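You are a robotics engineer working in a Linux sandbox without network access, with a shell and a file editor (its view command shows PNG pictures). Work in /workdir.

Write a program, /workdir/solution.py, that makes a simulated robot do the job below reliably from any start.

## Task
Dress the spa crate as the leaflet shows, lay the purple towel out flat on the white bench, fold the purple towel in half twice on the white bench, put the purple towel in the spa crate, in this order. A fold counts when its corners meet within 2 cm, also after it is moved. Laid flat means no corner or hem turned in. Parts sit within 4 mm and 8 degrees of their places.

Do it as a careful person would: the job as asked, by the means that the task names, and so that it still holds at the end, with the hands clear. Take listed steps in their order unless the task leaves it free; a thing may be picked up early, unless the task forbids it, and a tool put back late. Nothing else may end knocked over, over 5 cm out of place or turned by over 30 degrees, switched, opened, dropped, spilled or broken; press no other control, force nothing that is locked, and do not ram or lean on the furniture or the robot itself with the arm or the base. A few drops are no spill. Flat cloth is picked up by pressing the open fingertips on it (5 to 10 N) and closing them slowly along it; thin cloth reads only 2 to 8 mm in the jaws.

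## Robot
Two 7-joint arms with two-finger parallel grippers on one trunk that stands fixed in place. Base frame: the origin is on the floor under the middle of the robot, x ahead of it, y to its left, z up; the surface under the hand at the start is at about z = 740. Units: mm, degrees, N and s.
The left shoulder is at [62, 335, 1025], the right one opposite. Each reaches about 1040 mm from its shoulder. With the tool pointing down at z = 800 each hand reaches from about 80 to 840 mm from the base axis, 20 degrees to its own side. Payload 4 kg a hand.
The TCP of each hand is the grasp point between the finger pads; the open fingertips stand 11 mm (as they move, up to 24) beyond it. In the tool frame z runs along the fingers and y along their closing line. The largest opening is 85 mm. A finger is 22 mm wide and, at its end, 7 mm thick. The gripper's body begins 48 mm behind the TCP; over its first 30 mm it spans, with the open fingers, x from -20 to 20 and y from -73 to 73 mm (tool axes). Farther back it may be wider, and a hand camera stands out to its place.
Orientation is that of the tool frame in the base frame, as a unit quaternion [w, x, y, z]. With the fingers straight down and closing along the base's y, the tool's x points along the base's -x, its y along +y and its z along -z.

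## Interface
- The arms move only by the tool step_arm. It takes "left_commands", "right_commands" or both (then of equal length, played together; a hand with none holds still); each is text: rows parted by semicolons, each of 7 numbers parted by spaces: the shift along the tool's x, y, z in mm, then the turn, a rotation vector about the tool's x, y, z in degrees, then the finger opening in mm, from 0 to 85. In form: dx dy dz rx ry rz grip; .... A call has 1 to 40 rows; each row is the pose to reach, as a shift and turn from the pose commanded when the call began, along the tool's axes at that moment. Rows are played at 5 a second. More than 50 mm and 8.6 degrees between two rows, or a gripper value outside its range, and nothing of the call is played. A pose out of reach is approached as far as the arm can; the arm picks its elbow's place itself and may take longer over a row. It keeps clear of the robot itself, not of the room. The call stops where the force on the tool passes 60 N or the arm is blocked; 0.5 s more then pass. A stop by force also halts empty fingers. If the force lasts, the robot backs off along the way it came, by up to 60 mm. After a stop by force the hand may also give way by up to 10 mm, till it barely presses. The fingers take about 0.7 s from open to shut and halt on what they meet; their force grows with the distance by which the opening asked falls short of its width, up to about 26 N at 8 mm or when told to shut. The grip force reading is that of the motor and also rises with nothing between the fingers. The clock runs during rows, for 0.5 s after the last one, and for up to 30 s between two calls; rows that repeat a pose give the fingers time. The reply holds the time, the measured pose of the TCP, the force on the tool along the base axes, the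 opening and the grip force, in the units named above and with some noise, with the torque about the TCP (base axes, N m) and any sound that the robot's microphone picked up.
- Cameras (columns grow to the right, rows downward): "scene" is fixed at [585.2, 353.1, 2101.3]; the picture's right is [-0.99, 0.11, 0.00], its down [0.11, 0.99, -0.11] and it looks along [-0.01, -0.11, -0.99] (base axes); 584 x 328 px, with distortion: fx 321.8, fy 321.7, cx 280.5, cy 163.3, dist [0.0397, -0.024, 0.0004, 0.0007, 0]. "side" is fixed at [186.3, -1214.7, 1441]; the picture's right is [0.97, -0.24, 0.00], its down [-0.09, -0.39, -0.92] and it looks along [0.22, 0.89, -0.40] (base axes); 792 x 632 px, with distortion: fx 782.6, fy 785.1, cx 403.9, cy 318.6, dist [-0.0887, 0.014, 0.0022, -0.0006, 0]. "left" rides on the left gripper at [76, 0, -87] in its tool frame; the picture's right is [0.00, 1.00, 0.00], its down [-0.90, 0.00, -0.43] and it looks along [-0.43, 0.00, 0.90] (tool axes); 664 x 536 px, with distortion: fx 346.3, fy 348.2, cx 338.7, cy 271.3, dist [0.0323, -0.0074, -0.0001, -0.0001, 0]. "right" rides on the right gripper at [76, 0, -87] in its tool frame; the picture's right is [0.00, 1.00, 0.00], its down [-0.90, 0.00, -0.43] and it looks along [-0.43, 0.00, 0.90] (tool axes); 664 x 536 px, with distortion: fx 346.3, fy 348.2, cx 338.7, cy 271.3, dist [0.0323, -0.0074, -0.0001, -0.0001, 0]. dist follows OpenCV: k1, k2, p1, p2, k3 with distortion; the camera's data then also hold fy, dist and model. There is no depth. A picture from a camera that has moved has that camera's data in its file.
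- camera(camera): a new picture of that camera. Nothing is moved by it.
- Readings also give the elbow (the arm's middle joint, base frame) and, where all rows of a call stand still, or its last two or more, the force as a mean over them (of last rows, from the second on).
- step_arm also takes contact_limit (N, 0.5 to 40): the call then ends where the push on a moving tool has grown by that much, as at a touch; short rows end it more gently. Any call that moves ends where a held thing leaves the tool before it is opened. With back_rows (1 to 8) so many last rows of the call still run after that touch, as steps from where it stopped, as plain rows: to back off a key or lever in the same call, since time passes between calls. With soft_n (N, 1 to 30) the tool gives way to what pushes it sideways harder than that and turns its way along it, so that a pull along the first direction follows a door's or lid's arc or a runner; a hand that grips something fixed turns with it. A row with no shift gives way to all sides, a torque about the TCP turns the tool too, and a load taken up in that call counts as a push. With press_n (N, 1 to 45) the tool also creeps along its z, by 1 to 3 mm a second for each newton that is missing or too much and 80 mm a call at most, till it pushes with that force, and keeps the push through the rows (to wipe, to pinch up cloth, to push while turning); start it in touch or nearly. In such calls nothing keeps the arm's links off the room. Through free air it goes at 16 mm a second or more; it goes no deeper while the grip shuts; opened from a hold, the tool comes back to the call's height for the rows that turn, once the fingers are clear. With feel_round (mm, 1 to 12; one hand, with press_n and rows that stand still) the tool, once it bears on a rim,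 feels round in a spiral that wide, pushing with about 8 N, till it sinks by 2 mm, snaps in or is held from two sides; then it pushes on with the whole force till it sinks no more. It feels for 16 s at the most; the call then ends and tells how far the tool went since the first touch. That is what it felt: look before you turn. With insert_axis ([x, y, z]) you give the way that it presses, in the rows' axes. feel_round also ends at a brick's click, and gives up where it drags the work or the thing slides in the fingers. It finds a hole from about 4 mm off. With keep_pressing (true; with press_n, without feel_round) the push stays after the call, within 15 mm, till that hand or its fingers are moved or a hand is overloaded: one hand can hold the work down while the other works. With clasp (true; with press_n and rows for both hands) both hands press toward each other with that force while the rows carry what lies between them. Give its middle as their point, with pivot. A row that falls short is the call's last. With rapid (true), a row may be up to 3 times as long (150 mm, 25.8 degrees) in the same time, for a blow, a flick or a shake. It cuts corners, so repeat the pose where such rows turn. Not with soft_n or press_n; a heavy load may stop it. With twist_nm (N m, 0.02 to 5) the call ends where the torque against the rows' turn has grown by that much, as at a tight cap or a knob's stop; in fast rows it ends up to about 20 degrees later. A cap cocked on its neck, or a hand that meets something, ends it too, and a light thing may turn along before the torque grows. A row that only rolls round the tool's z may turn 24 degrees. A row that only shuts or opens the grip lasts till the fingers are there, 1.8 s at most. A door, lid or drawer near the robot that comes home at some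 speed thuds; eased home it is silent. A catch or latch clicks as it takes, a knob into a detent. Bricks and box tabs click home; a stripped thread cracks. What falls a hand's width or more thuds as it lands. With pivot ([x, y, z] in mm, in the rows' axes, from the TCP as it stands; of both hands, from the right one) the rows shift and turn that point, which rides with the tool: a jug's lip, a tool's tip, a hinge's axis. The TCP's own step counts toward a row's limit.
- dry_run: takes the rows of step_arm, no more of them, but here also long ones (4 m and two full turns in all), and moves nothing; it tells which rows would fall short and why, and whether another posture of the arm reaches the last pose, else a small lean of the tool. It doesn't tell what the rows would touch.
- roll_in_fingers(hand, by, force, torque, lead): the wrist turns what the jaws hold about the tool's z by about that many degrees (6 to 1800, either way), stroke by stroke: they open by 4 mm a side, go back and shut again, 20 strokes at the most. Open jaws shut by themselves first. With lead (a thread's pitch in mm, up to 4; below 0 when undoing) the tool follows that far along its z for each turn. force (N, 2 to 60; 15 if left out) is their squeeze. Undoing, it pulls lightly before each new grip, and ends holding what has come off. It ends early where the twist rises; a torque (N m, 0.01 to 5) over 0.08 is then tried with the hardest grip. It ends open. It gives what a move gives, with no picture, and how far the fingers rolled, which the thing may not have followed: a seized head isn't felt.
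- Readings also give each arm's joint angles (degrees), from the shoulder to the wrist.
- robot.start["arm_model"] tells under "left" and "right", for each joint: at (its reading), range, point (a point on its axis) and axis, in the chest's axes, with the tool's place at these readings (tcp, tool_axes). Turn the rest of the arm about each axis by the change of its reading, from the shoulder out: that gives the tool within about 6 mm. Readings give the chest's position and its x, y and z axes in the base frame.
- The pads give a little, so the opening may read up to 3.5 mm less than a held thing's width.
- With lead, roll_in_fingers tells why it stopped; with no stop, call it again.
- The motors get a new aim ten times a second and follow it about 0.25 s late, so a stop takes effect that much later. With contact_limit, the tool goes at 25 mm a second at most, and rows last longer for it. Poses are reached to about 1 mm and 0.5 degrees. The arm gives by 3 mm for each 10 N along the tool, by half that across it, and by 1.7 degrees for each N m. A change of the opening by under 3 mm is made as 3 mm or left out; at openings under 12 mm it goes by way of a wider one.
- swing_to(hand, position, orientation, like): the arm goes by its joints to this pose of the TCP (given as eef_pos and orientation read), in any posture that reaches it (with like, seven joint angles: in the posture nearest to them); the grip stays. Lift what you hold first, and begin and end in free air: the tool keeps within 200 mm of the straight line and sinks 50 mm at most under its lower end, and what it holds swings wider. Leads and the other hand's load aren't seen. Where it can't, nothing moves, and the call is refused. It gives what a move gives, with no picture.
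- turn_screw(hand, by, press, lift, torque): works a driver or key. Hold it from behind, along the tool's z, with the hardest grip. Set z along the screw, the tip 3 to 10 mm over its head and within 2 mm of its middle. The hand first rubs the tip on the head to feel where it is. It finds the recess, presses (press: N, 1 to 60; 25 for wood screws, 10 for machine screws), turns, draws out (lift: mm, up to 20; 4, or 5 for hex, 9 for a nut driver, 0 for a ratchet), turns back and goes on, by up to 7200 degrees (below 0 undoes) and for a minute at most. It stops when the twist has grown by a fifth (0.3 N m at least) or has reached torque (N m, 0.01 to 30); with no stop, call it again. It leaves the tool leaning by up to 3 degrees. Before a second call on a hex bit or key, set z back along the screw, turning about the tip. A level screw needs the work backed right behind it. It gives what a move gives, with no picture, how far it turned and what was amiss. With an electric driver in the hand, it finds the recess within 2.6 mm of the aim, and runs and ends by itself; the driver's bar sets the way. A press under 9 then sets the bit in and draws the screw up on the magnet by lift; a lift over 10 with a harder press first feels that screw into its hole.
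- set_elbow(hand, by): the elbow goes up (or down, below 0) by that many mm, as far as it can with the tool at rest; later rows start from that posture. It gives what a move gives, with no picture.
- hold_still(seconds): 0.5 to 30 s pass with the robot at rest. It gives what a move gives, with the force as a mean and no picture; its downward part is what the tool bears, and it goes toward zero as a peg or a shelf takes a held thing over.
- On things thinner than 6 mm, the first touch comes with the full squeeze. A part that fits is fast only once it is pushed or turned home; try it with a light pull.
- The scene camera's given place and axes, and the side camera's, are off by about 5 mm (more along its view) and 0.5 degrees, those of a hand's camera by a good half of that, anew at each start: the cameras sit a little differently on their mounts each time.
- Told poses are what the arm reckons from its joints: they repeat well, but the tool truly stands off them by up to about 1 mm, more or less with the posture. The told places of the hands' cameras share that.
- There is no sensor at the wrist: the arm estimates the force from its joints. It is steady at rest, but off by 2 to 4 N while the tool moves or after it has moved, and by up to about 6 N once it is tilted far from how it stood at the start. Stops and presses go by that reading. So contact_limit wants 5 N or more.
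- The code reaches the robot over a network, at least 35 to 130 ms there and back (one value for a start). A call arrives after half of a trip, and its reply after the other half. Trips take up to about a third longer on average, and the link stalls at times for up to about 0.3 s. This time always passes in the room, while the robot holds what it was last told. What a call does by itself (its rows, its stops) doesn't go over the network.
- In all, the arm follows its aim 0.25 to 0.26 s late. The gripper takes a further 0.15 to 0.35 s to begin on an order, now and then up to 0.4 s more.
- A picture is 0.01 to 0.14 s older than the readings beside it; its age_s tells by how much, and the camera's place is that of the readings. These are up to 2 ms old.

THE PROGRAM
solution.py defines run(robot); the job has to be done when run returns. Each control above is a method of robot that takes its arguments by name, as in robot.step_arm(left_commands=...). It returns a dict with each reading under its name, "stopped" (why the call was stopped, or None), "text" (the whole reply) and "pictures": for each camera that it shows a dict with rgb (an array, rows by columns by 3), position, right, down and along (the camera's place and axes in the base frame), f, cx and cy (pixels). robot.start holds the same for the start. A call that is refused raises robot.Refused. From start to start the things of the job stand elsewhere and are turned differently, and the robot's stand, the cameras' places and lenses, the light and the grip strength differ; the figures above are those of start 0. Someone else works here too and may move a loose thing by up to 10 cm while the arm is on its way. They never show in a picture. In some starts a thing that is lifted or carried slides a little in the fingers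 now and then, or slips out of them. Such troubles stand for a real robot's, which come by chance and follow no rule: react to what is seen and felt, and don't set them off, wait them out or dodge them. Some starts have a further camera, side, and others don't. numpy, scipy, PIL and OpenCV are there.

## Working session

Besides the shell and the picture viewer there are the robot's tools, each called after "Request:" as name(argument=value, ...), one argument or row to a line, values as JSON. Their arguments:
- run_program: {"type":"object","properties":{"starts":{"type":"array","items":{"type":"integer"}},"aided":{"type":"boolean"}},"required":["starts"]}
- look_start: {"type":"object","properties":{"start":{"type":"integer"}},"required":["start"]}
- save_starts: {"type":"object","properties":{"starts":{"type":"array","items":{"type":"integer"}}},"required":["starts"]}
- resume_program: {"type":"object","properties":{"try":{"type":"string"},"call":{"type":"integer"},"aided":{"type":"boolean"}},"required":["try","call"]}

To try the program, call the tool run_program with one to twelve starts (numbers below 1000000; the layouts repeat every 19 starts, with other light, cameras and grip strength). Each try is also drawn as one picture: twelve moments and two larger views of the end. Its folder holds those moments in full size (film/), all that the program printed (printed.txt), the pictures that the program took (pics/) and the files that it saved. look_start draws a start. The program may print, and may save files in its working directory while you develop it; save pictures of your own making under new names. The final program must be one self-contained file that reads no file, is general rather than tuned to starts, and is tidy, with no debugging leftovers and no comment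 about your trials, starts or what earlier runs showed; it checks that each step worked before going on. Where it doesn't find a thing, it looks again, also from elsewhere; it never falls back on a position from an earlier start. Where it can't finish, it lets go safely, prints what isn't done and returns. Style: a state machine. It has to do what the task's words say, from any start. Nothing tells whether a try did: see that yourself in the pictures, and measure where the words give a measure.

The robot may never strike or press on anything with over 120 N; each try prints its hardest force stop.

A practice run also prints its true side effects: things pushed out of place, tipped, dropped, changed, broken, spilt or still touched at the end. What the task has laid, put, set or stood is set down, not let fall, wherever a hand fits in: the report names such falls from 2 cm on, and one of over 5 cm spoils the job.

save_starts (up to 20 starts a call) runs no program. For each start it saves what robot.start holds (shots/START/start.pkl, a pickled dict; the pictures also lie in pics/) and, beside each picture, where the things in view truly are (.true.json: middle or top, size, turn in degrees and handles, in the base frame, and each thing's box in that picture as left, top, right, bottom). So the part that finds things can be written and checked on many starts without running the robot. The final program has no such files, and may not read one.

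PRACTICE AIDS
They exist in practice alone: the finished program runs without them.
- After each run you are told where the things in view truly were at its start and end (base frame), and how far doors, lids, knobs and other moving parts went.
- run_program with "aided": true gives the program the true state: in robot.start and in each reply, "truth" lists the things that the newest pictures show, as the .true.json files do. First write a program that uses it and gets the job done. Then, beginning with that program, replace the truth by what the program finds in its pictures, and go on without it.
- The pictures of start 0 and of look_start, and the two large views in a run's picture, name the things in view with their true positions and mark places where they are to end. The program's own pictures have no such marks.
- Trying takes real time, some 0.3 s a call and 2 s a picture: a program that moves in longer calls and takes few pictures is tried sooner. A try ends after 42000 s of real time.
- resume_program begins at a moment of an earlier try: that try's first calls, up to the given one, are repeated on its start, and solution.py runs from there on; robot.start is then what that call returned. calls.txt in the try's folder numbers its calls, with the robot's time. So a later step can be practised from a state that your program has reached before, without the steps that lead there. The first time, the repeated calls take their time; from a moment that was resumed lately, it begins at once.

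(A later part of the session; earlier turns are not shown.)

```bash
cd /workdir && cat tools/i8.py && cat tools/i9.py && cat tools/i7.py && cat build.sh && wc -l src/*.py
```

```text
exec(open('/workdir/tools/ins.py').read())
def strip_corner(view, near, outs, z):
    steps = np.arange(-85.0, 55)
    pixels = view.project(at(near, z) + steps[:, None, None] * outs[0] + steps[:, None] * outs[1])
    light = sample(np.log(view.rgb.sum(-1) + 12.0), pixels)
    cloth = largest(ndimage.binary_opening(sample(view.mask("purple") & ~view.hidden, pixels) > 0.5))
    slope = np.hypot(ndimage.gaussian_filter(light, (1, 1.6), (1, 0)), ndimage.gaussian_filter(light, (1.6, 1), (0, 1)))
    thr=max(0.03, 4 * np.median(slope[cloth]))
    top = largest(ndimage.binary_opening(cloth & (slope < thr), np.ones((5, 5))))
    # steps across the strip only
    cross = np.abs(ndimage.gaussian_filter(light, (0.8, 1.0), (0, 1)))
    edge = np.array([np.flatnonzero(c).max() if c.any() else -1 for c in top.T])
    outer = np.array([np.flatnonzero(c).max() if c.any() else -1 for c in cloth.T])
    return light, cloth, top, edge, outer, cross, thr
S=states(); out=[]
for i,r in enumerate(S):
    if r['word'] not in ('bench','pulled') or r['proud'] is None or len(r['ns'])<4 or r['gap']>30: continue
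    V=views(r); z0=740+r['floor']; o=r['k'][3]; L=lambda p:(p-o)@r['outs'].T
    G=[v for v,w in zip(V[1:],r['ways']) if w in (0,45,90)]
    out.append((i,r,[strip_corner(v,r['top'],r['outs'],z0+17) for v in (V[0],G[0],G[2])]))
pickle.dump(out,open('/workdir/work/strip.pkl','wb'))
ims=[]
for i,r,R in out[-44:]:
    light,cloth,top,edge,outer,cross,thr=R[2]
    im=np.clip((light-light[top].mean())*200+190,0,255).astype(np.uint8); im=cv2.cvtColor(im,cv2.COLOR_GRAY2BGR); im[~cloth]=(200,230,255)
    im=cv2.resize(im[65:115,35:105],None,fx=3,fy=3,interpolation=cv2.INTER_LINEAR)
    q=(r['k'][2]-r['top'])@r['outs'].T; cv2.circle(im,(int((q[1]+50.5)*3),int((q[0]+20.5)*3)),3,(255,255,0),-1); cv2.circle(im,(151,61),2,(0,0,255),-1)
    ims.append(label(im,'%d %.0f'%(i,r['gap'])))
cv2.imwrite('/workdir/work/a.png',mont(ims,7,1.0))
exec(open('/workdir/tools/common.py').read())
out=pickle.load(open('/workdir/work/strip.pkl','rb')); E=[]
for i,r,R in out:
    light,cloth,top,edge,outer,cross,thr=R[2]
    strip=ndimage.binary_erosion(cloth)&~ndimage.binary_dilation(top,iterations=2); strip[:88]=False
    shade=np.where(strip,ndimage.gaussian_filter(light,0.7),0).max(0)[60:97]; width=strip.sum(0)[60:97]
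    q=(r['k']-r['top'])@r['outs'].T
    drop=np.flatnonzero(shade[3:]<shade[:-3]-0.14); drop=drop[width[drop]>=3]
    if not len(drop):
        if q[2][1]<-5: print('%3d'%i,'none',q[2].round())
        continue
    k=drop[0]; e=np.array([np.flatnonzero(strip[:,60+k]).max()+1.5-85,60+k+3+2-85]); E.append(e-q[2])
    if e[1]<-3 or q[2][1]<-5: print('%3d %s %2.0f est %+3d,%+3d w%2d L3 %+3.0f,%+3.0f z%2.0f  L2 %+3.0f,%+3.0f L1 %+3.0f,%+3.0f %s'%(i,r['word'][0],r['gap'],*e,width[k],*q[2],r['k'][2][2]-740-r['floor'],*q[1],*q[0],'!!!' if abs(e[1]-q[2][1])>3.5 else ''))
print(np.median(E,0),np.percentile(np.abs(E),80,axis=0))
# replays recorded views through the real corners_meet
exec(open('/workdir/tools/ins.py').read())
S=states(*sys.argv[1:]); n=Counter()
for i,r in enumerate(S):
    if r['word'] in ('bench-v','crate-v'): continue
    V=views(r); G=[V[0]]+[v for v,w in zip(V[1:],r['ways']) if w in (0,45,90)]
    job=Folder.__new__(Folder); job.folds=2; job.patience=lambda:0.85; job.go=lambda *a,**k:1; job.view=lambda *a:G.pop(0); job.scene=None
    class R: arms={'left':0}; pose=staticmethod(lambda h:0); look=staticmethod(lambda h:G.pop(0))
    job.rig=R; B=[]
    def plan_glance(arm,scene,target,toward,slant,near): B.append(wrap(toward-bearing(target-G[0].pose.p)))
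    under=np.array(r['under']) if not r['floor'] else (Pose(r['crate'][:3],turn(UP,r['crate'][3]))@NOOK).apply((-37,-33,0))
    try: ok=job.corners_meet(Meeting(r['outs'],under),r['floor'])
    except IndexError: ok=None
    n[r['word'],bool(ok),r['gap']<20]+=1
    print('%d:%s%.0f%s'%(i,r['word'][0],r['gap'],'+' if ok else '?' if ok is None else '-'),end=' ')
    if B and max(map(abs,B))>20: print('BEARING',np.round(B),end=' ')
print(); print(sorted(n.items()))
#!/bin/bash
# build.sh file... : solution.py = library + given files
cat src/[a-w]_*.py "$@" > solution.py && python3 -m pyflakes solution.py 2>/dev/null; python3 -c "import ast;ast.parse(open('solution.py').read())"
   176 src/a_base.py
   193 src/b_view.py
    93 src/c_crate.py
   226 src/d_parts.py
   274 src/e_plan.py
   380 src/e_towel.py
   161 src/f_rig.py
   383 src/g_dress.py
   505 src/h_fold.py
   164 src/x_dbg.py
     4 src/x_ids.py
    10 src/y_run.py
  2569 total
```

```bash
cd /workdir && grep -n "^def \|^class \|    def " src/e_towel.py src/h_fold.py && sed -n '/^def crossing/,$p' src/e_towel.py
```

```text
src/e_towel.py:12:class Tip:
src/e_towel.py:19:    def angle(self):
src/e_towel.py:23:    def inward(self):
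src/e_towel.py:27:    def flaw(self):
src/e_towel.py:31:    def arm(self, way):
src/e_towel.py:35:class Outline:
src/e_towel.py:38:    def __init__(self, views, z=CLOTH_Z):
src/e_towel.py:63:    def draw(grid, views, z):
src/e_towel.py:68:    def tip_at(self, index):
src/e_towel.py:80:    def mismatch(self, view, place):
src/e_towel.py:88:    def tip_near(self, place, within):
src/e_towel.py:92:    def square_corner(self, near, outs, within):
src/e_towel.py:106:    def box(self):
src/e_towel.py:111:    def corners(self):
src/e_towel.py:117:    def corner(self, ways):
src/e_towel.py:123:    def is_flat(self):
src/e_towel.py:131:    def is_folded(self, folds):
src/e_towel.py:136:    def hem_hidden(self, start, end):
src/e_towel.py:148:    def long_edge(self):
src/e_towel.py:163:def cloth_points(view, near, within=45):
src/e_towel.py:178:def layer_corners(view, near, outs, top_z, low_z):
src/e_towel.py:201:def crossing(views, lines):
src/e_towel.py:208:def stack_height(above, glances, top, outs):
src/e_towel.py:219:def lower_corners(above, glances, top):
src/e_towel.py:230:def widest_gap(points):
src/e_towel.py:234:def hanging_tips(view, under):
src/e_towel.py:246:def lowest_point(views, under):
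src/e_towel.py:258:def finger_pose(point, axes, opening=0.0):
src/e_towel.py:264:def cloth_axes(side, lean, swing):
src/e_towel.py:269:def comfort(arm, tools, opening, solids):
src/e_towel.py:275:def carry_pose(arm, solids, point, side, swing=0 * UP, opening=0.0, like=None):
src/e_towel.py:287:class Pinch:
src/e_towel.py:300:    def tool(self, opening):
src/e_towel.py:309:def plan_pinch(arm, solids, spot, outward, opening, rest=0.0, turns=(0,), later=()):
src/e_towel.py:330:class Meeting:
src/e_towel.py:348:def lay_path(depth):
src/e_towel.py:353:def plan_lay(arms, scene, corners):
src/h_fold.py:16:class Lost(Exception):
src/h_fold.py:20:class TowelHands(Lookout):
src/h_fold.py:23:    def obstacles(self):
src/h_fold.py:26:    def see_towel(self):
src/h_fold.py:42:    def pinch(self, pinches, least=1.5, lift=28):
src/h_fold.py:61:    def check_hold(self, *hands, least=EMPTY):
src/h_fold.py:65:    def carry(self, paths, step=25.0):
src/h_fold.py:84:    def held_point(self, hand):
src/h_fold.py:87:    def release(self, ways, opening, tip=0.0):
src/h_fold.py:101:    def drop_hold(self, hand):
src/h_fold.py:104:    def lay(self, frame, span, depth, flanks):
src/h_fold.py:108:        def paths(stations, swing):
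src/h_fold.py:120:    def lay_down(self):
src/h_fold.py:140:class Folder(TowelHands):
src/h_fold.py:145:    def let_down(self):
src/h_fold.py:149:    def study(self):
src/h_fold.py:164:    def hang(self):
src/h_fold.py:181:    def hold_up(self):
src/h_fold.py:187:    def catch(self):
src/h_fold.py:218:    def lay_out(self):
src/h_fold.py:227:    def spread(self):
src/h_fold.py:258:    def fold_lengthwise(self):
src/h_fold.py:282:    def see_under(self, hand, meeting, z, within):
src/h_fold.py:288:    def see_layers(self, meeting, floor=0):
src/h_fold.py:303:    def corners_meet(self, meeting, floor=0):
src/h_fold.py:320:    def measure_fold(self):
src/h_fold.py:340:    def lay_again(self):
src/h_fold.py:361:    def start_over(self):
src/h_fold.py:366:    def fold_across(self):
src/h_fold.py:387:    def stow(self):
src/h_fold.py:419:    def find_nook(self):
src/h_fold.py:425:    def square_up(self):
src/h_fold.py:444:    def check_stowed(self):
src/h_fold.py:455:    def fetch(self):
src/h_fold.py:467:class Job(Dresser, Folder):
src/h_fold.py:470:    def turn_to_towel(self):
src/h_fold.py:475:    def check_job(self):
src/h_fold.py:485:    def let_all_go(self):
src/h_fold.py:493:    def undone(self):
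src/h_fold.py:497:    def run(self):
def crossing(views, lines):
    """The point where lines of sight from two views come closest, and by how much they miss each other."""
    eyes, across = [view.pose.p for view in views], [np.eye(3) - np.outer(line, line) for line in lines]
    point = np.linalg.lstsq(sum(across), sum(part @ eye for part, eye in zip(across, eyes)), rcond=None)[0]
    return point, 2 * norm(across[0] @ (point - eyes[0]))


def stack_height(above, glances, top, outs):
    """How high the top corner of a stack truly is, from its place `top` in a view from above and from slanted views."""
    heights = []
    for view in glances:
        seen = layer_corners(view, top, outs, top[2], top[2])
        if seen:
            point, miss = crossing((above, view), (unit(top - above.pose.p), unit(at(seen[0], top[2]) - view.pose.p)))
            heights += [point[2]] * int(miss < 6)
    return np.median(heights) if heights else np.inf


def lower_corners(above, glances, top):
    """The corners below the top one of a stack on which two slanted views and the one from above agree."""
    cloth, corners = ndimage.binary_dilation(above.mask("purple"), iterations=2), []
    for pair in combinations(glances, 2):
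        for lines in product(*[view.rays(cloth_points(view, top - 12 * UP)) for view in pair]):
            point, miss = crossing(pair, lines)
            if miss < 2 and 3 < top[2] - point[2] < 23 and norm((point - top)[:2]) < 32 and sample(cloth, above.project(point[None]))[0] > 0.5:
                corners.append(point)
    return corners


def widest_gap(points):
    return max(norm((a - b)[:2]) for a, b in product(points, points))


def hanging_tips(view, under):
    """The lines of sight to the points that hang down from a towel held over a place."""
    mask = largest(ndimage.binary_opening(view.mask("purple")))
    if mask.sum() < 300:
        return []
    rim = max(cv2.findContours(mask.astype(np.uint8), cv2.RETR_EXTERNAL, cv2.CHAIN_APPROX_NONE)[0], key=len)[:, 0]
    lines, facing = view.rays(rim), unit(at(under - view.pose.p, 0))
    slope = ndimage.gaussian_filter1d(lines[:, 2] / np.maximum(lines @ facing, 0.05), 2, mode="wrap")
    tips = (slope == ndimage.minimum_filter1d(slope, 41, mode="wrap")) & (sample(ndimage.binary_dilation(view.hidden, iterations=2), rim) < 0.5)
    return lines[tips]


def lowest_point(views, under):
    """The lowest point of a hanging towel on which two views agree, or None."""
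    points = []
    for lines in product(*[hanging_tips(view, under) for view in views]):
        point, miss = crossing(views, lines)
        if miss < 15 and norm((point - under)[:2]) < 140 and under[2] - DIAGONAL - 25 < point[2] < under[2] - SHORT + 30:
            points.append((point[2] + 2 * miss, point))
    return min(points, key=lambda option: option[0], default=(0, None))[1]


# ---------------------------------------------------------------- handling cloth

def finger_pose(point, axes, opening=0.0):
    """The tool's pose with the middle of the fingertips over the point and their lowest edge at its height."""
    drop = 11 * np.abs(axes[..., 2, 0]) + (opening / 2 + 5) * np.abs(axes[..., 2, 1])
    return Pose(point + drop[..., None] * UP - tip_reach(opening) * axes[..., 2], axes)


def cloth_axes(side, lean, swing):
    """As tool_axes; then the fingertips are swung along a level vector, by its length in degrees."""
    return from_rotvec(np.cross(swing, UP)) @ tool_axes(side, lean)


def comfort(arm, tools, opening, solids):
    """Zero for poses that the arm reaches with ease and with room to spare, else less."""
    room = clearance(tools, opening, solids)
    return 2 * np.minimum(arm.ease(tools) - 16, 0) + 1.5 * np.minimum(room - 14, 0) + 10 * np.minimum(room - 4, 0)


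def carry_pose(arm, solids, point, side, swing=0 * UP, opening=0.0, like=None):
    """The pose that holds cloth at a point, leaning no more than reach and room ask for, and its merit."""
    lean, roll = np.array(list(product(np.arange(-30.0, 66, 5), np.arange(-30.0, 31, 5)))).T
    axes = cloth_axes(side, lean, swing + roll[:, None] * heading(side + 90))
    tools = finger_pose(point, axes)
    merit = comfort(arm, tools, opening, solids) - 0.12 * np.abs(lean) - 0.2 * np.abs(roll)
    if like:
        merit -= 0.1 * angle_between(axes[..., 2], like.R[:, 2])
    return tools[merit.argmax()], merit.max()


@dataclass
class Pinch:
    """One finger presses on the spot; the other comes in along the bench and turns the cloth's edge up against it.

    On a stack of layers the hand rolls as it shuts, up to `roll`, so that the pressing finger stays at the height `rest`."""
    spot: np.ndarray
    outward: np.ndarray
    opening: float
    side: float
    rest: float
    roll: float
    lean: float = 0.0
    merit: float = 0.0

    def tool(self, opening):
        roll = min(np.arcsin(min(self.rest / (opening + 5), 1)), np.radians(self.roll))
        axes = cloth_axes(self.side, self.lean, -np.degrees(roll) * self.outward)
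        return finger_pose(self.spot + self.outward * np.cos(roll) * opening / 2, axes, opening)


PINCH_LEANS = np.arange(-25.0, 51, 5)


def plan_pinch(arm, solids, spot, outward, opening, rest=0.0, turns=(0,), later=()):
    """The best pinch, given the places (point, outward way) to which it will be carried."""
    options = []
    for twist, flank in product(turns, (90, -90)):
        way = turn(UP, twist) @ outward
        side = bearing(way) + flank
        carried = sum(carry_pose(arm, solids, point, bearing(onward) + flank)[1] for point, onward in later)
        for roll in (28, 22, 16) if rest else (0,):
            pinch = Pinch(spot, way, opening, side, rest, roll, PINCH_LEANS)
            wide = pinch.tool(opening)
            stages = (wide, opening), (wide.moved(75 * UP), opening), (pinch.tool(14), 14)
            merit = np.min([comfort(arm, tools, width, solids) for tools, width in stages], axis=0)
            wrist = arm.solve(wide)[0][:, 6]
            merit += 0.5 * carried - 0.25 * np.abs(PINCH_LEANS) - 0.3 * abs(twist) - 0.02 * np.abs(wrist) - 0.3 * (28 - roll) * bool(rest)
            for _, onward in later:
                merit -= np.maximum(np.abs(wrist - arm.sign[6] * wrap(bearing(onward) - bearing(way))) - 155, 0)
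            options.append(replace(pinch, lean=PINCH_LEANS[merit.argmax()], merit=merit.max()))
    return max(options, key=lambda pinch: pinch.merit)


@dataclass
class Meeting:
    """Corners that are to meet: the ways out of them, across and along the upper hem; the lower corner; the upper one's aim from it.

    `leeway` is the miss that will do, `height` where the fingers get the upper layer alone,
    and `flap` how far beyond them its corner comes to lie."""
    outs: np.ndarray
    under: np.ndarray
    aim: tuple = (0, 0)
    leeway: tuple = (10, 9)
    top: np.ndarray = None
    others: tuple = ()
    miss: np.ndarray = None
    tries: int = 0
    height: float = 8.5
    flap: tuple = (30, 20)
    relaid: bool = False


def lay_path(depth):
    """How far behind their last place and how high the hands pass as they trail a hanging cloth out on the bench."""
    return np.array([(depth + 95, depth + 25), (depth + 25, depth - 15), (depth - 35, depth - 50), (45, 32), (0, 4)])


def plan_lay(arms, scene, corners):
    """Where to lay a cloth down, so that it lies free and the hands get at its corners.

    Gives a frame with its y along the held line, toward the left hand, and its x into the cloth.
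    The corners are given in that frame: near right, far right, far left, near left."""
    depth, along = np.vstack([np.linspace(a, b, 5)[:-1] for a, b in zip(corners, np.roll(corners, -1, 0))]).T
    path, things = lay_path(depth.max()), scene.things()
    shape = np.vstack([np.stack([back + np.maximum(depth - height, 0), along, np.maximum(height - depth, 0)], -1)
                       for back, height in (path[1], *np.linspace(path[2], path[3], 4), path[4])])
    x, y, yaw = np.array(list(product(np.arange(235.0, 520, 14), np.arange(430.0, 660, 7), np.arange(-63.0, 31, 7)))).T
    frames = Pose(np.stack([x, y, np.full(len(x), BENCH_Z)], -1), turn(UP, yaw))
    lying = frames.apply(shape[shape[:, 2] < 10])
    margin = np.minimum(lying[..., 0] - 220, 780 - lying[..., 1]).min(1)
    frames, margin = frames[margin > 0], margin[margin > 0]
    hands = frames.apply([(path[0, 0], side * along.max(), path[0, 1] + up) for side in (-1, 1) for up in (0, 100)])
    room = np.min([np.minimum(solid.distance(frames.apply(shape)).min(1) - 12, solid.distance(hands).min(1) - 60)
                   for solid in things], axis=0)
    reach = norm((hands[:, 0] - arms["right"].shoulder)[:, :2])
    merit = sum(np.minimum(3 * gap, 0.3 * np.minimum(gap, 40) + 25) for gap in (room, margin))
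    close = norm((frames.apply([(-30, along.max() - 25, 0)])[:, 0] - arms["left"].shoulder)[:, :2])
    merit -= 0.15 * np.maximum(reach - 900, 0) + 0.25 * np.abs(frames.yaw) + 0.3 * np.maximum(390 - close, 0)
    best = np.argsort(-merit)[:300]
    frames, merit = frames[best], merit[best]
    for hand, corner, flanks in (("right", corners[0], [90]), ("right", corners[1], [90]), ("left", corners[3], [90, -90])):
        spots = frames.apply([at(corner + 30 * unit(corners.mean(0) - corner), 0)])
        tools = [finger_pose(spots, tool_axes(frames.yaw[:, None] + flank, PINCH_LEANS), 38) for flank in flanks]
        merit += np.max([comfort(arms[hand], tool, 38, [*SURROUNDINGS, *things]) - 0.25 * np.abs(PINCH_LEANS) for tool in tools], axis=(0, 2))
    return frames[merit.argmax()]
```

```bash
cd /workdir && sed -n 160,200p src/e_towel.py && cat src/h_fold.py
```

```text
        return best


def cloth_points(view, near, within=45):
    """The pixels at which the cloth's outline has a sharp point, within so many mm of a place."""
    mask = largest(ndimage.binary_opening(view.mask("purple")))
    rims = cv2.findContours(mask.astype(np.uint8), cv2.RETR_EXTERNAL, cv2.CHAIN_APPROX_NONE)[0]
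    if not rims:
        return np.zeros((0, 2))
    rim = ndimage.gaussian_filter1d(max(rims, key=len)[:, 0].astype(float), 1, axis=0, mode="wrap")
    ahead, behind = (unit(np.roll(rim, k, 0) - rim) for k in (-5, 5))
    bend = (ahead[:, 0] * behind[:, 1] < ahead[:, 1] * behind[:, 0]) * (180 - angle_between(ahead, behind))
    sharp = (bend > 33) & (bend == ndimage.maximum_filter1d(bend, 7, mode="wrap"))
    sharp &= norm(rim - view.project(near)) * view.pixel_size(near) < within
    sharp &= sample(ndimage.binary_dilation(view.hidden, iterations=4), rim) < 0.5
    return (rim - 2 * unit(ahead + behind))[sharp]


def layer_corners(view, near, outs, top_z, low_z):
    """From above a corner of folded cloth: where the top layer ends, and where all layers do; or None.

    The top layer is the even area within the first sharp step in brightness."""
    steps = np.arange(-85.0, 55)
    pixels = view.project(at(near, top_z) + steps[:, None, None] * outs[0] + steps[:, None] * outs[1])
    light = sample(np.log(view.rgb.sum(-1) + 12.0), pixels)
    cloth = largest(ndimage.binary_opening(sample(view.mask("purple") & ~view.hidden, pixels) > 0.5))
    if cloth.sum() < 1500:
        return None
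    slope = np.hypot(ndimage.gaussian_filter(light, (1, 1.6), (1, 0)), ndimage.gaussian_filter(light, (1.6, 1), (0, 1)))
    even = ndimage.binary_opening(cloth & (slope < max(0.03, 4 * np.median(slope[cloth]))), np.ones((5, 5)))
    top, every = np.argwhere(largest(even)), np.argwhere(cloth)
    if len(top) < 1000:
        return None
    tip = np.percentile(top[top.sum(1) > top.sum(1).max() - 9], 90, axis=0) + 2
    outer = np.array([every[every[:, 1 - k] > tip[1 - k] - 25, k].max() for k in (0, 1)])
    if outer.max() > len(steps) - 3:
        return None
    tip, outer = (at(near, top_z) + (place + steps[0]) @ outs for place in (tip, outer))
    return at(tip, BENCH_Z), at(view.on_plane(view.project(outer), low_z), BENCH_Z)




# ---------------------------------------------------------------- the job: the towel

HANG = np.array([520.0, 385.0, 1375.0])
CATCH = np.array([550.0, 400.0, 910.0])
CATCH_AXES = tool_axes(88, 72)
HEM_BULGE = np.array([4.0, 2.0])
NOOK = Pose(at(CRATE_HALF - WALL, 0))
FOLD_AIMS = {"left": ((-3, 0), (7, 9)), "right": ((0, -11), (8, 9))}
GLANCES = ((0, 36), (45, 44), (90, 47))
FOLD_TOLERANCE = 20.0
EMPTY = 1.2


class Lost(Exception):
    """The towel is not where it was seen, or not in the fingers."""


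class TowelHands(Lookout):
    """Seeing, taking, carrying and laying down cloth."""

    def obstacles(self):
        return [*SURROUNDINGS, *self.scene.things()]

    def see_towel(self):
        """Looks from two sides, or more, until the whole outline shows."""
        views = []
        for _ in range(6):
            place = at(np.clip(self.towel_place[:2], (380, -50), (700, 600)), BENCH_Z)
            views = views[-2:] + [self.view("left", place, 520, 12, views[-2:], grip=85)]
            outline = Outline(views)
            if outline.area and outline.whole and len(views) > 1:
                self.outline, self.towel_place = outline, outline.middle
                return outline
            if not outline.area:
                self.park(*HANDS)
                outline, views = Outline([self.rig.look("scene")]), []
            self.towel_place = 0.6 * outline.middle + 0.4 * outline.unseen if outline.area else at((450, 500), BENCH_Z)
        raise GiveUp("the towel doesn't show")

    def pinch(self, pinches, least=1.5, lift=28):
        """Presses the open fingers on the cloth and sweeps the outer finger up to the inner one."""
        rig, rows = self.rig, {}
        for hand, pinch in pinches.items():
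            there = rig.travel({hand: pinch.tool(pinch.opening).moved(80 * UP)}, CLEAR_Z + 35, self.scene.solids(), pinch.opening)
            if not there or self.outline.mismatch(rig.look(hand), pinch.spot) > 0.2:
                raise Lost
            rows[hand] = [(pinch.tool(pinch.opening).moved(z * UP), pinch.opening) for z in (55, 37, 23, 13, 6, 1, -1, -1)]
        rig.play(rows)
        for hand, pinch in pinches.items():
            start, shut = rig.pose(hand) @ pinch.tool(pinch.opening).inv(), 4 + 0.6 * pinch.rest
            widths = np.linspace(pinch.opening, shut + 8, int(pinch.opening - shut - 8) // 6 + 1)[1:]
            steps = [(width, width) for width in widths] + [(shut + more, 0) for more in (4, 1, 0, 0)]
            rows[hand] = [(start @ pinch.tool(width), grip) for width, grip in steps]
        rig.play(rows)
        self.check_hold(*pinches, least=least)
        if lift:
            rig.together({hand: [rig.pose(hand).moved(lift * UP)] for hand in pinches}, 14)

    def check_hold(self, *hands, least=EMPTY):
        if min(map(self.rig.opening, hands)) < least:
            raise Lost

    def carry(self, paths, step=25.0):
        """Carries cloth along {hand: [(point, the camera's side, swing), ...]}."""
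        rig, poses = self.rig, {hand: [] for hand in paths}
        for hand, path in paths.items():
            pose = rig.pose(hand)
            for point, side, swing in path:
                pose = carry_pose(rig.arms[hand], self.obstacles(), point, side, swing, 45 * (point[2] < BENCH_Z + 35), pose)[0]
                poses[hand].append(pose)
        for _ in range(3):
            stopped = rig.together(poses, step)
            self.check_hold(*paths)
            if not stopped:
                return
            if "left the tool" not in stopped:
                break
            first = np.argmin(sum(norm(Pose.stack(poses[hand]).p - rig.pose(hand).p) for hand in poses))
            poses = {hand: poses[hand][first:] for hand in poses}
        raise Lost

    def held_point(self, hand):
        return self.rig.pose(hand).apply(tip_reach(0) * UP)

    def release(self, ways, opening, tip=0.0):
        """One finger stays put on the cloth while the other opens along the hand's way and lets the edge down; then both rise."""
        rig, rows = self.rig, {}
        for hand, way in ways.items():
            here, now = rig.pose(hand), rig.opening(hand)
            rear, wide = -np.sign(here.R[:, 1] @ way), max(opening, now + 20)
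            pin, widths = here.apply((0, rear * now / 2, tip_reach(now))), np.arange(max(13, now + 4), wide + 5, 5).clip(0, 85)
            rows[hand] = []
            for width in [widths[0], *widths, widths[-1], widths[-1]]:
                axes = from_rotvec(np.cross(way, UP) * tip * (width - now) / (wide - now)) @ here.R
                rows[hand].append((Pose(pin - axes @ (0, rear * width / 2, tip_reach(width)), axes), width))
        rig.play(rows)
        rig.play({hand: [(track[-1][0].moved(z * UP), track[-1][1]) for z in (4, 10, 20, 35, 55, 80, 110)] for hand, track in rows.items()})

    def drop_hold(self, hand):
        self.release({hand: unit(at(self.rig.pose(hand).R[:, 1], 0))}, self.rig.opening(hand) + 30, 12)

    def lay(self, frame, span, depth, flanks):
        """Trails the cloth that hangs between the hands out on the bench, and lets go."""
        trail = frame.R[:, 0]

        def paths(stations, swing):
            return {hand: [(frame.apply((back, side * span / 2, height)), frame.yaw + flanks[hand], swing * trail)
                           for back, height in stations] for hand, side in zip(HANDS, (1, -1))}

        stations = lay_path(depth)
        self.carry(paths(stations[:1] + (0, 25), 10), 35)
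        self.rig.raise_elbows("left")
        self.rig.note(self.rig.robot.hold_still(seconds=1.0))
        self.carry(paths(stations, 10))
        self.release({hand: -trail for hand in HANDS}, BITE + 13, 12)
        self.towel_place = frame.apply((depth / 2, 0, 0))

    def lay_down(self):
        """Lays down what the hands still hold of the towel, and lifts them clear."""
        rig = self.rig
        shut = [hand for hand in HANDS if rig.grip[hand] == 0]
        holding = [hand for hand in shut if rig.opening(hand) >= EMPTY]
        high = any(self.held_point(hand)[2] > BENCH_Z + 40 for hand in holding)
        for hand in HANDS:
            if hand in shut and not (high and hand == holding[0]):
                self.drop_hold(hand)
            if high and hand != holding[0]:
                self.park(hand)
        if high:
            hand = holding[0]
            point, side = self.held_point(hand), bearing(rig.pose(hand).R[:, 1]) + 90
            for point in (at(point, max(point[2], 1000)), at((520, 470), 1000), at((330, 440), BENCH_Z + 15)):
                rig.move(hand, carry_pose(rig.arms[hand], self.obstacles(), point, side)[0], step=30)
            self.drop_hold(hand)
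            self.towel_place = at((450, 460), BENCH_Z)


class Folder(TowelHands):
    """The states that spread the towel, fold it and put it in the crate."""

    folds, laid_areas, meetings, stowed = 0, None, (), False

    def let_down(self):
        self.lay_down()
        return self.study

    def study(self):
        """Chooses the next step from the towel's outline."""
        self.count("handling the towel", 250)
        outline = self.see_towel()
        if self.scene.crate_holds(outline.middle):
            return self.check_stowed
        if self.folds and outline.is_folded(self.folds) and not self.meetings:
            return self.fold_across if self.folds == 1 else self.stow
        self.folds = 0
        if outline.is_flat():
            return self.fold_lengthwise
        self.pair, doubt = outline.long_edge()
        stuck = len(self.laid_areas or ()) > 1 and outline.area < min(self.laid_areas[-2] + 4000, 0.9 * LONG * SHORT)
        return self.spread if doubt < 3 and outline.area > 0.42 * LONG * SHORT and not stuck else self.hang

    def hang(self):
        """Takes the tip that stands out the most; of a towel that may be doubled, the top layer alone."""
        rig, outline, options = self.rig, self.outline, []
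        for tip in outline.tips:
            pinch = plan_pinch(rig.arms["left"], self.obstacles(), tip.place + 44 * tip.inward, -tip.inward, 52, turns=(0, 25, -25))
            spot = tuple(np.round(tip.place[:2] / 40))
            options.append((pinch.merit + norm(tip.place - outline.middle) - 0.5 * max(tip.angle - 95, 0) - 40 * self.tries[spot], spot, pinch))
        _, spot, pinch = max(options, key=lambda option: option[0])
        self.tries[spot] += 1
        layers = int(LONG * SHORT / outline.area + 0.5) if self.laid_areas is not None else 1
        for height in (20, 14, 8, 0)[-layers:]:
            self.pinch({"left": replace(pinch, spot=pinch.spot + height * UP)}, least=0)
            if rig.opening("left") > 2:
                rig.shift("left", 45 * UP, step=20)
                return self.hold_up
        raise Lost

    def hold_up(self):
        self.check_hold("left")
        self.rig.travel({"left": finger_pose(HANG, tool_axes(10, 35))}, 0, self.scene.solids(), step=35)
        self.check_hold("left")
        return self.catch

    def catch(self):
        """The lowest point of the hanging towel is a corner: the right hand takes it."""
        rig, solids, low, offsets = self.rig, self.scene.solids(), CATCH + 20 * UP, [105, -70]
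        ahead, beside = unit(at(CATCH_AXES[:, 2], 0)), CATCH_AXES[:, 1]
        for _ in range(4):
            views, held = [], self.held_point("left")
            for offset in offsets:
                rig.travel({"right": Pose(low - 185 * ahead + offset * beside + 85 * UP, CATCH_AXES)}, 0, solids, 85)
                views.append(rig.look("right"))
            self.check_hold("left")
            seen, offsets = lowest_point(views, held), offsets[::-1]
            if seen is None:
                low = at(held, 930 + 90 * (low[2] < 980))
                continue
            low, tool = seen, Pose(seen + 28 * UP, CATCH_AXES).backed(-6)
            path = [tool.backed(110).moved(-20 * UP), tool.backed(20).moved(-15 * UP), tool]
            top = at(held + CATCH - low, min(held[2] + CATCH[2] - low[2], HANG[2]))
            if comfort(rig.arms["right"], Pose.stack(path), 85, solids).min() < -10 and norm(top - held) > 25:
                self.carry({"left": [(top, 10, 0 * UP)]}, 10)
                low = low + top - held
            else:
                rig.move("right", *path, step=20, rest=1)
                rig.set_grip("right", 16, rows=6)
                rig.set_grip("right", 0)
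                if rig.opening("right") > 1.5:
                    return self.lay_out
                rig.set_grip("right", 85)
                rig.move("right", path[0], step=20)
            rig.note(rig.robot.hold_still(seconds=4.0))
        raise Lost

    def lay_out(self):
        """Lays the towel down between the two points that the hands have taken."""
        rig = self.rig
        span, depth = norm(self.held_point("left") - self.held_point("right")) - 5, LONG * SHORT / DIAGONAL
        frame = plan_lay(rig.arms, self.scene, np.array([(-25, -span / 2 - 20), (depth, -100), (depth, 100), (-25, span / 2 + 20)]))
        self.lay(frame, span, depth, {"left": 0, "right": 90})
        self.laid_areas, self.tries["taking a hem"] = (), 0
        return self.study

    def spread(self):
        """Takes the two ends of a long hem and lays the towel out from it."""
        rig, tips = self.rig, sorted(self.pair, key=lambda tip: -tip.place @ heading(80))
        along, depth = unit(tips[0].place - tips[1].place), SHORT - BITE
        inward = np.cross(UP, along) * np.sign(np.cross(UP, along) @ (self.outline.middle - tips[0].place))
        insets = [np.clip(40 / np.tan(np.radians(min(tip.angle, 89))), 22, 45) for tip in tips]
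        span = min(norm(tips[0].place - tips[1].place) + 14, LONG) - sum(insets)
        frame = plan_lay(rig.arms, self.scene, np.array([(-BITE, -LONG / 2), (depth, -LONG / 2), (depth, LONG / 2), (-BITE, LONG / 2)]))
        pinches = {}
        for hand, tip, inset, side in zip(HANDS, tips, insets, (1, -1)):
            hem = tip.arm(-side * along)
            square = np.cross(UP, hem) * np.sign(np.cross(UP, hem) @ tip.inward)
            turned = turn(UP, frame.yaw + 90 - bearing(along)) @ -square
            later = [(frame.apply((back, side * span / 2, height)), turned) for back, height in lay_path(depth)[[0, -1]]]
            pinches[hand] = plan_pinch(rig.arms[hand], self.obstacles(), tip.place + inset * hem + BITE * square, -square, BITE + 11,
                                       turns=(0, 20, -20), later=later)
        self.tries["taking a hem"] += 1
        if min(pinch.merit for pinch in pinches.values()) < -50 or self.tries["taking a hem"] > 2:
            return self.hang
        self.pinch(pinches)
        del self.tries["taking a hem"]
        flanks = {hand: 90 * np.round(wrap(pinches[hand].side - bearing(along) + 90) / 90) for hand in HANDS}
        if max(tip.flaw for tip in tips) > 1:
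            high = int(tips[1].angle < tips[0].angle)
            low = frame.apply((170, (2 * high - 1) * 70, 110))
            points = {HANDS[1 - high]: low, HANDS[high]: low + (1 - 2 * high) * 150 * frame.R[:, 1] + 290 * UP}
            self.carry({hand: [(points[hand], frame.yaw + flanks[hand], 0 * UP)] for hand in HANDS}, 35)
        self.lay(frame, span, depth, flanks)
        self.laid_areas = (*(self.laid_areas or ()), self.outline.area)
        return self.study

    def fold_lengthwise(self):
        """Both hands take the near corners to the far ones.

        The upper half goes a little to the left, as the next fold shifts it back, and leaves the lowest corner just in sight."""
        rig, (frame, _), tips = self.rig, self.outline.box, self.outline.corners()
        ahead, left = frame.R.T[:2]
        meetings, pinches, paths = {}, {}, {}
        for hand, side, near, far in zip(HANDS, (1, -1), tips[1::-1], tips[:1:-1]):
            meetings[hand] = Meeting(np.array([ahead, side * left]), far.place - HEM_BULGE[0] * ahead, *FOLD_AIMS[hand])
            spot = near.place + INSET * near.arm(-side * left) + BITE * near.arm(ahead)
            pinches[hand] = plan_pinch(rig.arms[hand], self.obstacles(), spot, -ahead, BITE + 11, later=[(spot + 205 * ahead, -ahead)])
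        self.pinch(pinches)
        self.carry({hand: [(pinch.spot + way * ahead + height * UP, pinch.side, 0 * UP) for way, height in ((22, 40), (100, 90), (145, 74))]
                    for hand, pinch in pinches.items()}, 18)
        for hand, side, flap in zip(HANDS, (1, -1), (29, 43)):
            self.see_under(hand, meetings[hand], CLOTH_Z, 35)
            goal = meetings[hand].under + (7 - side * (INSET - 2)) * left - flap * ahead
            paths[hand] = [(goal - back * ahead + height * UP, pinches[hand].side, lean * ahead)
                           for back, height, lean in ((12, 38, 10), (0, 17, 16), (0, 6, 16))]
        self.carry(paths, 18)
        self.release({hand: ahead for hand in HANDS}, 44)
        self.folds, self.meetings, self.towel_place = 1, list(meetings.values()), frame.apply((SHORT / 4, 0, 0))
        return self.measure_fold

    def see_under(self, hand, meeting, z, within):
        """Sees where the lower corner lies while the upper one is held up; tells whether it showed."""
        seen = Outline([self.rig.look(hand)], z).square_corner(meeting.under, meeting.outs, within)
        meeting.under = meeting.under if seen is None else seen - HEM_BULGE @ meeting.outs
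        return seen is not None

    def see_layers(self, meeting, floor=0):
        """Looks down on corners that meet and notes the top one; gives how far the others stand out from under it, or None."""
        top_z = BENCH_Z + floor + 11 * self.folds
        view = self.view("left", at(meeting.under, top_z), 250, 0)
        seen = layer_corners(view, meeting.under, meeting.outs, top_z, top_z - 6 * self.folds)
        if seen is None:
            return None
        top, proud = seen[0], meeting.outs @ (seen[1] - seen[0]) - 1.5
        points = view.on_plane(cloth_points(view, at(top, top_z)), top_z - 4 * self.folds)
        points = sorted((at(point, BENCH_Z) for point in points), key=lambda point: norm(point - top))
        if points and norm(points[0] - top) < (7 if len(points) > 1 or proud.max() < 3 else 4):
            top = points.pop(0)
        self.outline, meeting.top, meeting.others = Outline([view], top_z - 3), top, points
        return proud

    def corners_meet(self, meeting, floor=0):
        """Whether all four corners lie together, as seen from above and then from three sides.

        A top corner that sags or stands up tells of a lower one that is astray."""
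        limit, proud = FOLD_TOLERANCE - (2.5 if floor else 1) * self.patience(), self.see_layers(meeting, floor)
        if proud is None:
            return False
        rig, above, top, glances = self.rig, self.outline.views[0], meeting.top + (floor + 22) * UP, []
        if max(widest_gap([top, *meeting.others]), *proud) > limit:
            return False
        for way, slant in GLANCES:
            target, toward = top + proud.clip(0) @ meeting.outs / 2 - 12 * UP, bearing(-heading(way)[:2] @ meeting.outs)
            self.go("left", plan_glance(rig.arms["left"], self.scene, target, toward, slant, rig.pose("left")), grip=85)
            glances.append(rig.look("left"))
        level = -0.5 < stack_height(above, glances, top, meeting.outs) - top[2] < 11
        return level and widest_gap([top, *meeting.others, *lower_corners(above, glances, top)]) <= limit

    def measure_fold(self):
        """Measures how well the corners of the last fold meet."""
        if not self.meetings:
            return self.study
        meeting = self.meetings[0]
        if self.folds == 2:
            del self.meetings[0]
            return self.study if self.corners_meet(meeting) else self.start_over
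        proud = self.see_layers(meeting)
        if proud is None:
            return self.start_over
        off = meeting.outs @ (meeting.top - (meeting.others[0] if meeting.others else meeting.under))
        if not meeting.others:
            off = np.where(proud > 3, -proud, np.maximum(off, -proud))
        meeting.under, meeting.miss = meeting.top - off @ meeting.outs, off - meeting.aim
        if norm(meeting.miss / meeting.leeway) > 1 + 0.1 * meeting.tries or norm(off) > 17:
            return self.lay_again if meeting.tries < 5 else self.start_over
        del self.meetings[0]
        return self.measure_fold

    def lay_again(self):
        """Pinches the upper half alone, by its corner, and lays that on the lower corner."""
        rig, meeting = self.rig, self.meetings[0]
        meeting.tries += 1
        meeting.flap = meeting.flap + 0.6 * meeting.relaid * meeting.miss.clip(-15, 15)
        out, before = meeting.outs[0], meeting.under
        spot = meeting.top - np.array([BITE, INSET]) @ meeting.outs + meeting.height * UP
        pinch = plan_pinch(rig.arms["left"], self.obstacles(), spot, out, BITE + 11)
        self.pinch({"left": pinch}, least=0, lift=0)
        thin, single = rig.opening("left") < 1.5, rig.opening("left") < 5.8
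        meeting.height += -1.5 if thin else 0 if single else 1.5
        meeting.relaid = not thin and (single or meeting.miss[0] + meeting.aim[0] < -7)
        if meeting.relaid:
            self.carry({"left": [(spot - back * out + height * UP, pinch.side, 0 * UP) for back, height in ((4, 20), (14, 38))]}, 14)
            self.see_under("left", meeting, BENCH_Z + 4, 20 + max(meeting.miss[0], 0))
            goal = meeting.top - (meeting.miss + meeting.flap) @ meeting.outs + meeting.under - before + 6 * UP
            self.carry({"left": [(goal - back * out + height * UP, pinch.side, lean * out)
                                 for back, height, lean in ((8, 28, 7), (0, 11, 12), (0, 0, 12))]}, 18)
        self.release({"left": out}, BITE + 9)
        return self.measure_fold

    def start_over(self):
        self.folds = 0
        self.see_towel()
        return self.hang

    def fold_across(self):
        """The left hand takes the strip's near end, draws the strip toward the crate as it lifts, and lays it on the far end."""
        arm, (ahead, left) = self.rig.arms["left"], self.outline.box[0].R.T[:2]
        far = self.outline.corner((1, 1))
        drag = np.clip(far[1] - 700, 0, 60)
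        meeting = Meeting(np.array([left, ahead]), far - (110 + drag) * left)
        spot = self.outline.corner((1, -1)) - 55 * ahead + 52 * left
        pinch = plan_pinch(arm, self.obstacles(), spot, -left, 65, 7, later=[(spot + (200 - drag) * left + 25 * UP, -left)])
        self.pinch({"left": pinch}, least=5)
        self.carry({"left": [(spot + way * left + height * UP, pinch.side, 0 * UP)
                             for way, height in ((0, 175), (-drag, 175), (120 - drag, 150))]}, 20)
        if not self.see_under("left", meeting, CLOTH_Z + 6, 70):
            raise Lost
        meeting.under = meeting.under - 2 * left - ahead
        goal = meeting.under - 53 * ahead - 58 * left
        self.carry({"left": [(goal - back * left + height * UP, pinch.side, lean * left)
                             for back, height, lean in ((100, 125, 0), (20, 60, 8), (0, 29, 14), (0, 15, 14))]}, 15)
        self.release({"left": left}, 65)
        self.folds, self.meetings, self.towel_place = 2, [meeting], goal - 60 * left
        return self.measure_fold

    def stow(self):
        """Takes the folded towel where its corners meet, and trails it into the crate with that end toward its nook."""
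        rig, arm, (frame, size) = self.rig, self.rig.arms["left"], self.outline.box
        corner, hold = frame.inv().apply(self.outline.corner((1, 1))), Pose((-50, -64, 0), turn(UP, 90))
        start, depth = frame @ hold.moved(corner), corner[1] + hold.p[1] + size[1] / 2
        self.watch_crate("left")
        solids, place = self.obstacles(), NOOK @ Pose((-26, -13, FLOOR), turn(UP, -7)) @ hold
        goal = self.scene.crate @ place
        later = [(goal.apply(point), goal.R[:, 0]) for point in ((0, 0, 15), (-depth, 0, depth + 170))]
        pinch = plan_pinch(arm, solids, start.p, start.R[:, 0], 77, 18, later=later)
        self.pinch({"left": pinch}, least=0)
        if rig.opening("left") < 10.2 + 1.2 * self.patience():
            rig.shift("left", -24 * UP, step=12)
            self.release({"left": start.R[:, 0]}, 52, 14)
            return self.start_over
        self.carry({"left": [(start.apply((70 - depth, 0, depth + more)), pinch.side, 0 * UP) for more in (0, 175)]}, 20)
        for _ in range(3):
            goal = self.scene.crate @ place
            side = pinch.side + wrap(goal.yaw - start.yaw)
            over = carry_pose(arm, solids, goal.apply((12 - depth, 0, depth + 170)), side)[0]
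            self.towel_place = goal.p
            rig.travel({"left": over}, 0, solids, step=25)
            self.check_hold("left")
            view = rig.look("left")
            if not (self.crate_has_moved(view) and self.follow_crate(view)):
                break
        stations = (depth - 12, depth + 55, 0), (depth - 12, depth + 8, 0), (depth - 48, depth - 22, 0), (48, 60, 0), (6, 28, -8), (0, 13, -8)
        self.carry({"left": [(goal.apply((-back, 0, height)), side, lean * goal.R[:, 0]) for back, height, lean in stations]}, 15)
        self.release({"left": goal.R[:, 0]}, 52, 14)
        self.towel_place, self.stowed = self.scene.crate.p, True
        return self.square_up

    def find_nook(self):
        """The crate's nook as it now stands, and the meeting of the towel's corners in front of it."""
        self.watch_crate("left")
        nook = self.scene.crate @ NOOK
        return nook, Meeting(nook.R.T[1::-1], nook.apply((-37, -33, 0)))

    def square_up(self):
        """Presses on the towel and slides it into the nook, where the walls line its layers up; then back to where it lies flat."""
        rig, (nook, meeting) = self.rig, self.find_nook()
        if self.see_layers(meeting, FLOOR) is None:
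            return self.check_stowed
        way, out = nook.apply((-2, -2, 0)) - meeting.top, meeting.outs.sum(0)
        strokes = (meeting.top - 80 * out, way), (nook.apply((-80, -110, 0)), nook.R @ (-38, -32, 0))
        options = [carry_pose(rig.arms["left"], self.obstacles(), nook.apply((-82, -82, FLOOR + 14)), bearing(out) + side, opening=36)
                   for side in (0, 180)]
        axes = max(options, key=lambda option: option[1] - 0.03 * angle_between(option[0].R[:, 0], rig.pose("left").R[:, 0]))[0].R
        for spot, way in strokes:
            tool = finger_pose(spot + (FLOOR + 14) * UP, axes, 36)
            if not self.go("left", tool.moved(70 * UP), grip=36):
                break
            rig.move("left", tool.moved(20 * UP), step=20)
            rig.move("left", tool, tool, tool.moved(way), step=4, rest=2)
            rig.move("left", *(tool.moved(way + z * UP) for z in (8, 25, 80)), step=25)
        return self.check_stowed

    def check_stowed(self):
        """Sees that the towel lies within the crate's walls, still folded, with its corners together."""
        meeting, outline = self.find_nook()[1], self.see_towel()
        neat = outline.is_folded(2) and outline.box[1][0] < 165 and self.scene.crate_holds(outline.rim, 15)
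        if self.stowed and neat and self.corners_meet(meeting, FLOOR):
            return self.check_job
        if self.patience() < 0.07:
            raise GiveUp("the towel's corners were not seen to meet in the crate, and no time is left to fold it anew")
        self.outline, self.stowed = outline, False
        return self.fetch

    def fetch(self):
        """Takes the towel out of the crate again by its middle."""
        outline, self.folds = self.outline, 0
        spot = at(outline.grid.xy.reshape(-1, 2)[outline.depth.argmax()], BENCH_Z + FLOOR + 8)
        pinch = plan_pinch(self.rig.arms["left"], self.obstacles(), spot, outline.box[0].R[:, 1], 50, turns=(0, 90, 180, -90))
        self.pinch({"left": pinch})
        self.carry({"left": [(spot + height * UP, pinch.side, 0 * UP) for height in (250, 350)]}, 20)
        return self.let_down


# ---------------------------------------------------------------- the job as a whole

class Job(Dresser, Folder):
    """Runs the states, one after the other, from the survey to the last check."""

    def turn_to_towel(self):
        if self.scene.towel:
            self.towel_place, self.scene.towel = self.scene.towel.pose.p, None
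        return self.study

    def check_job(self):
        """Sees that the parts have stayed in their places while the towel was handled."""
        views = []
        for part in PARTS:
            if not self.confirm(part, "left", views):
                self.count("keeping the crate dressed", 2)
                return self.choose_part
        self.park(*HANDS)
        return None

    def let_all_go(self):
        """Sets down whatever the hands hold, and takes them away."""
        if self.loaded:
            self.put_back()
        else:
            self.lay_down()
        self.park(*HANDS)

    def undone(self):
        steps = ["placing the " + part.name for part in PARTS if part not in self.scene.seated]
        return steps + ["laying the towel flat and folding it", "the second fold"][self.folds:] + ["putting the towel in the crate"] * (not self.stowed)

    def run(self):
        state = self.survey
        while state:
            if self.patience() < 0:
                raise GiveUp("the time is up")
            try:
                state = state()
            except Lost:
                state = self.let_down
```

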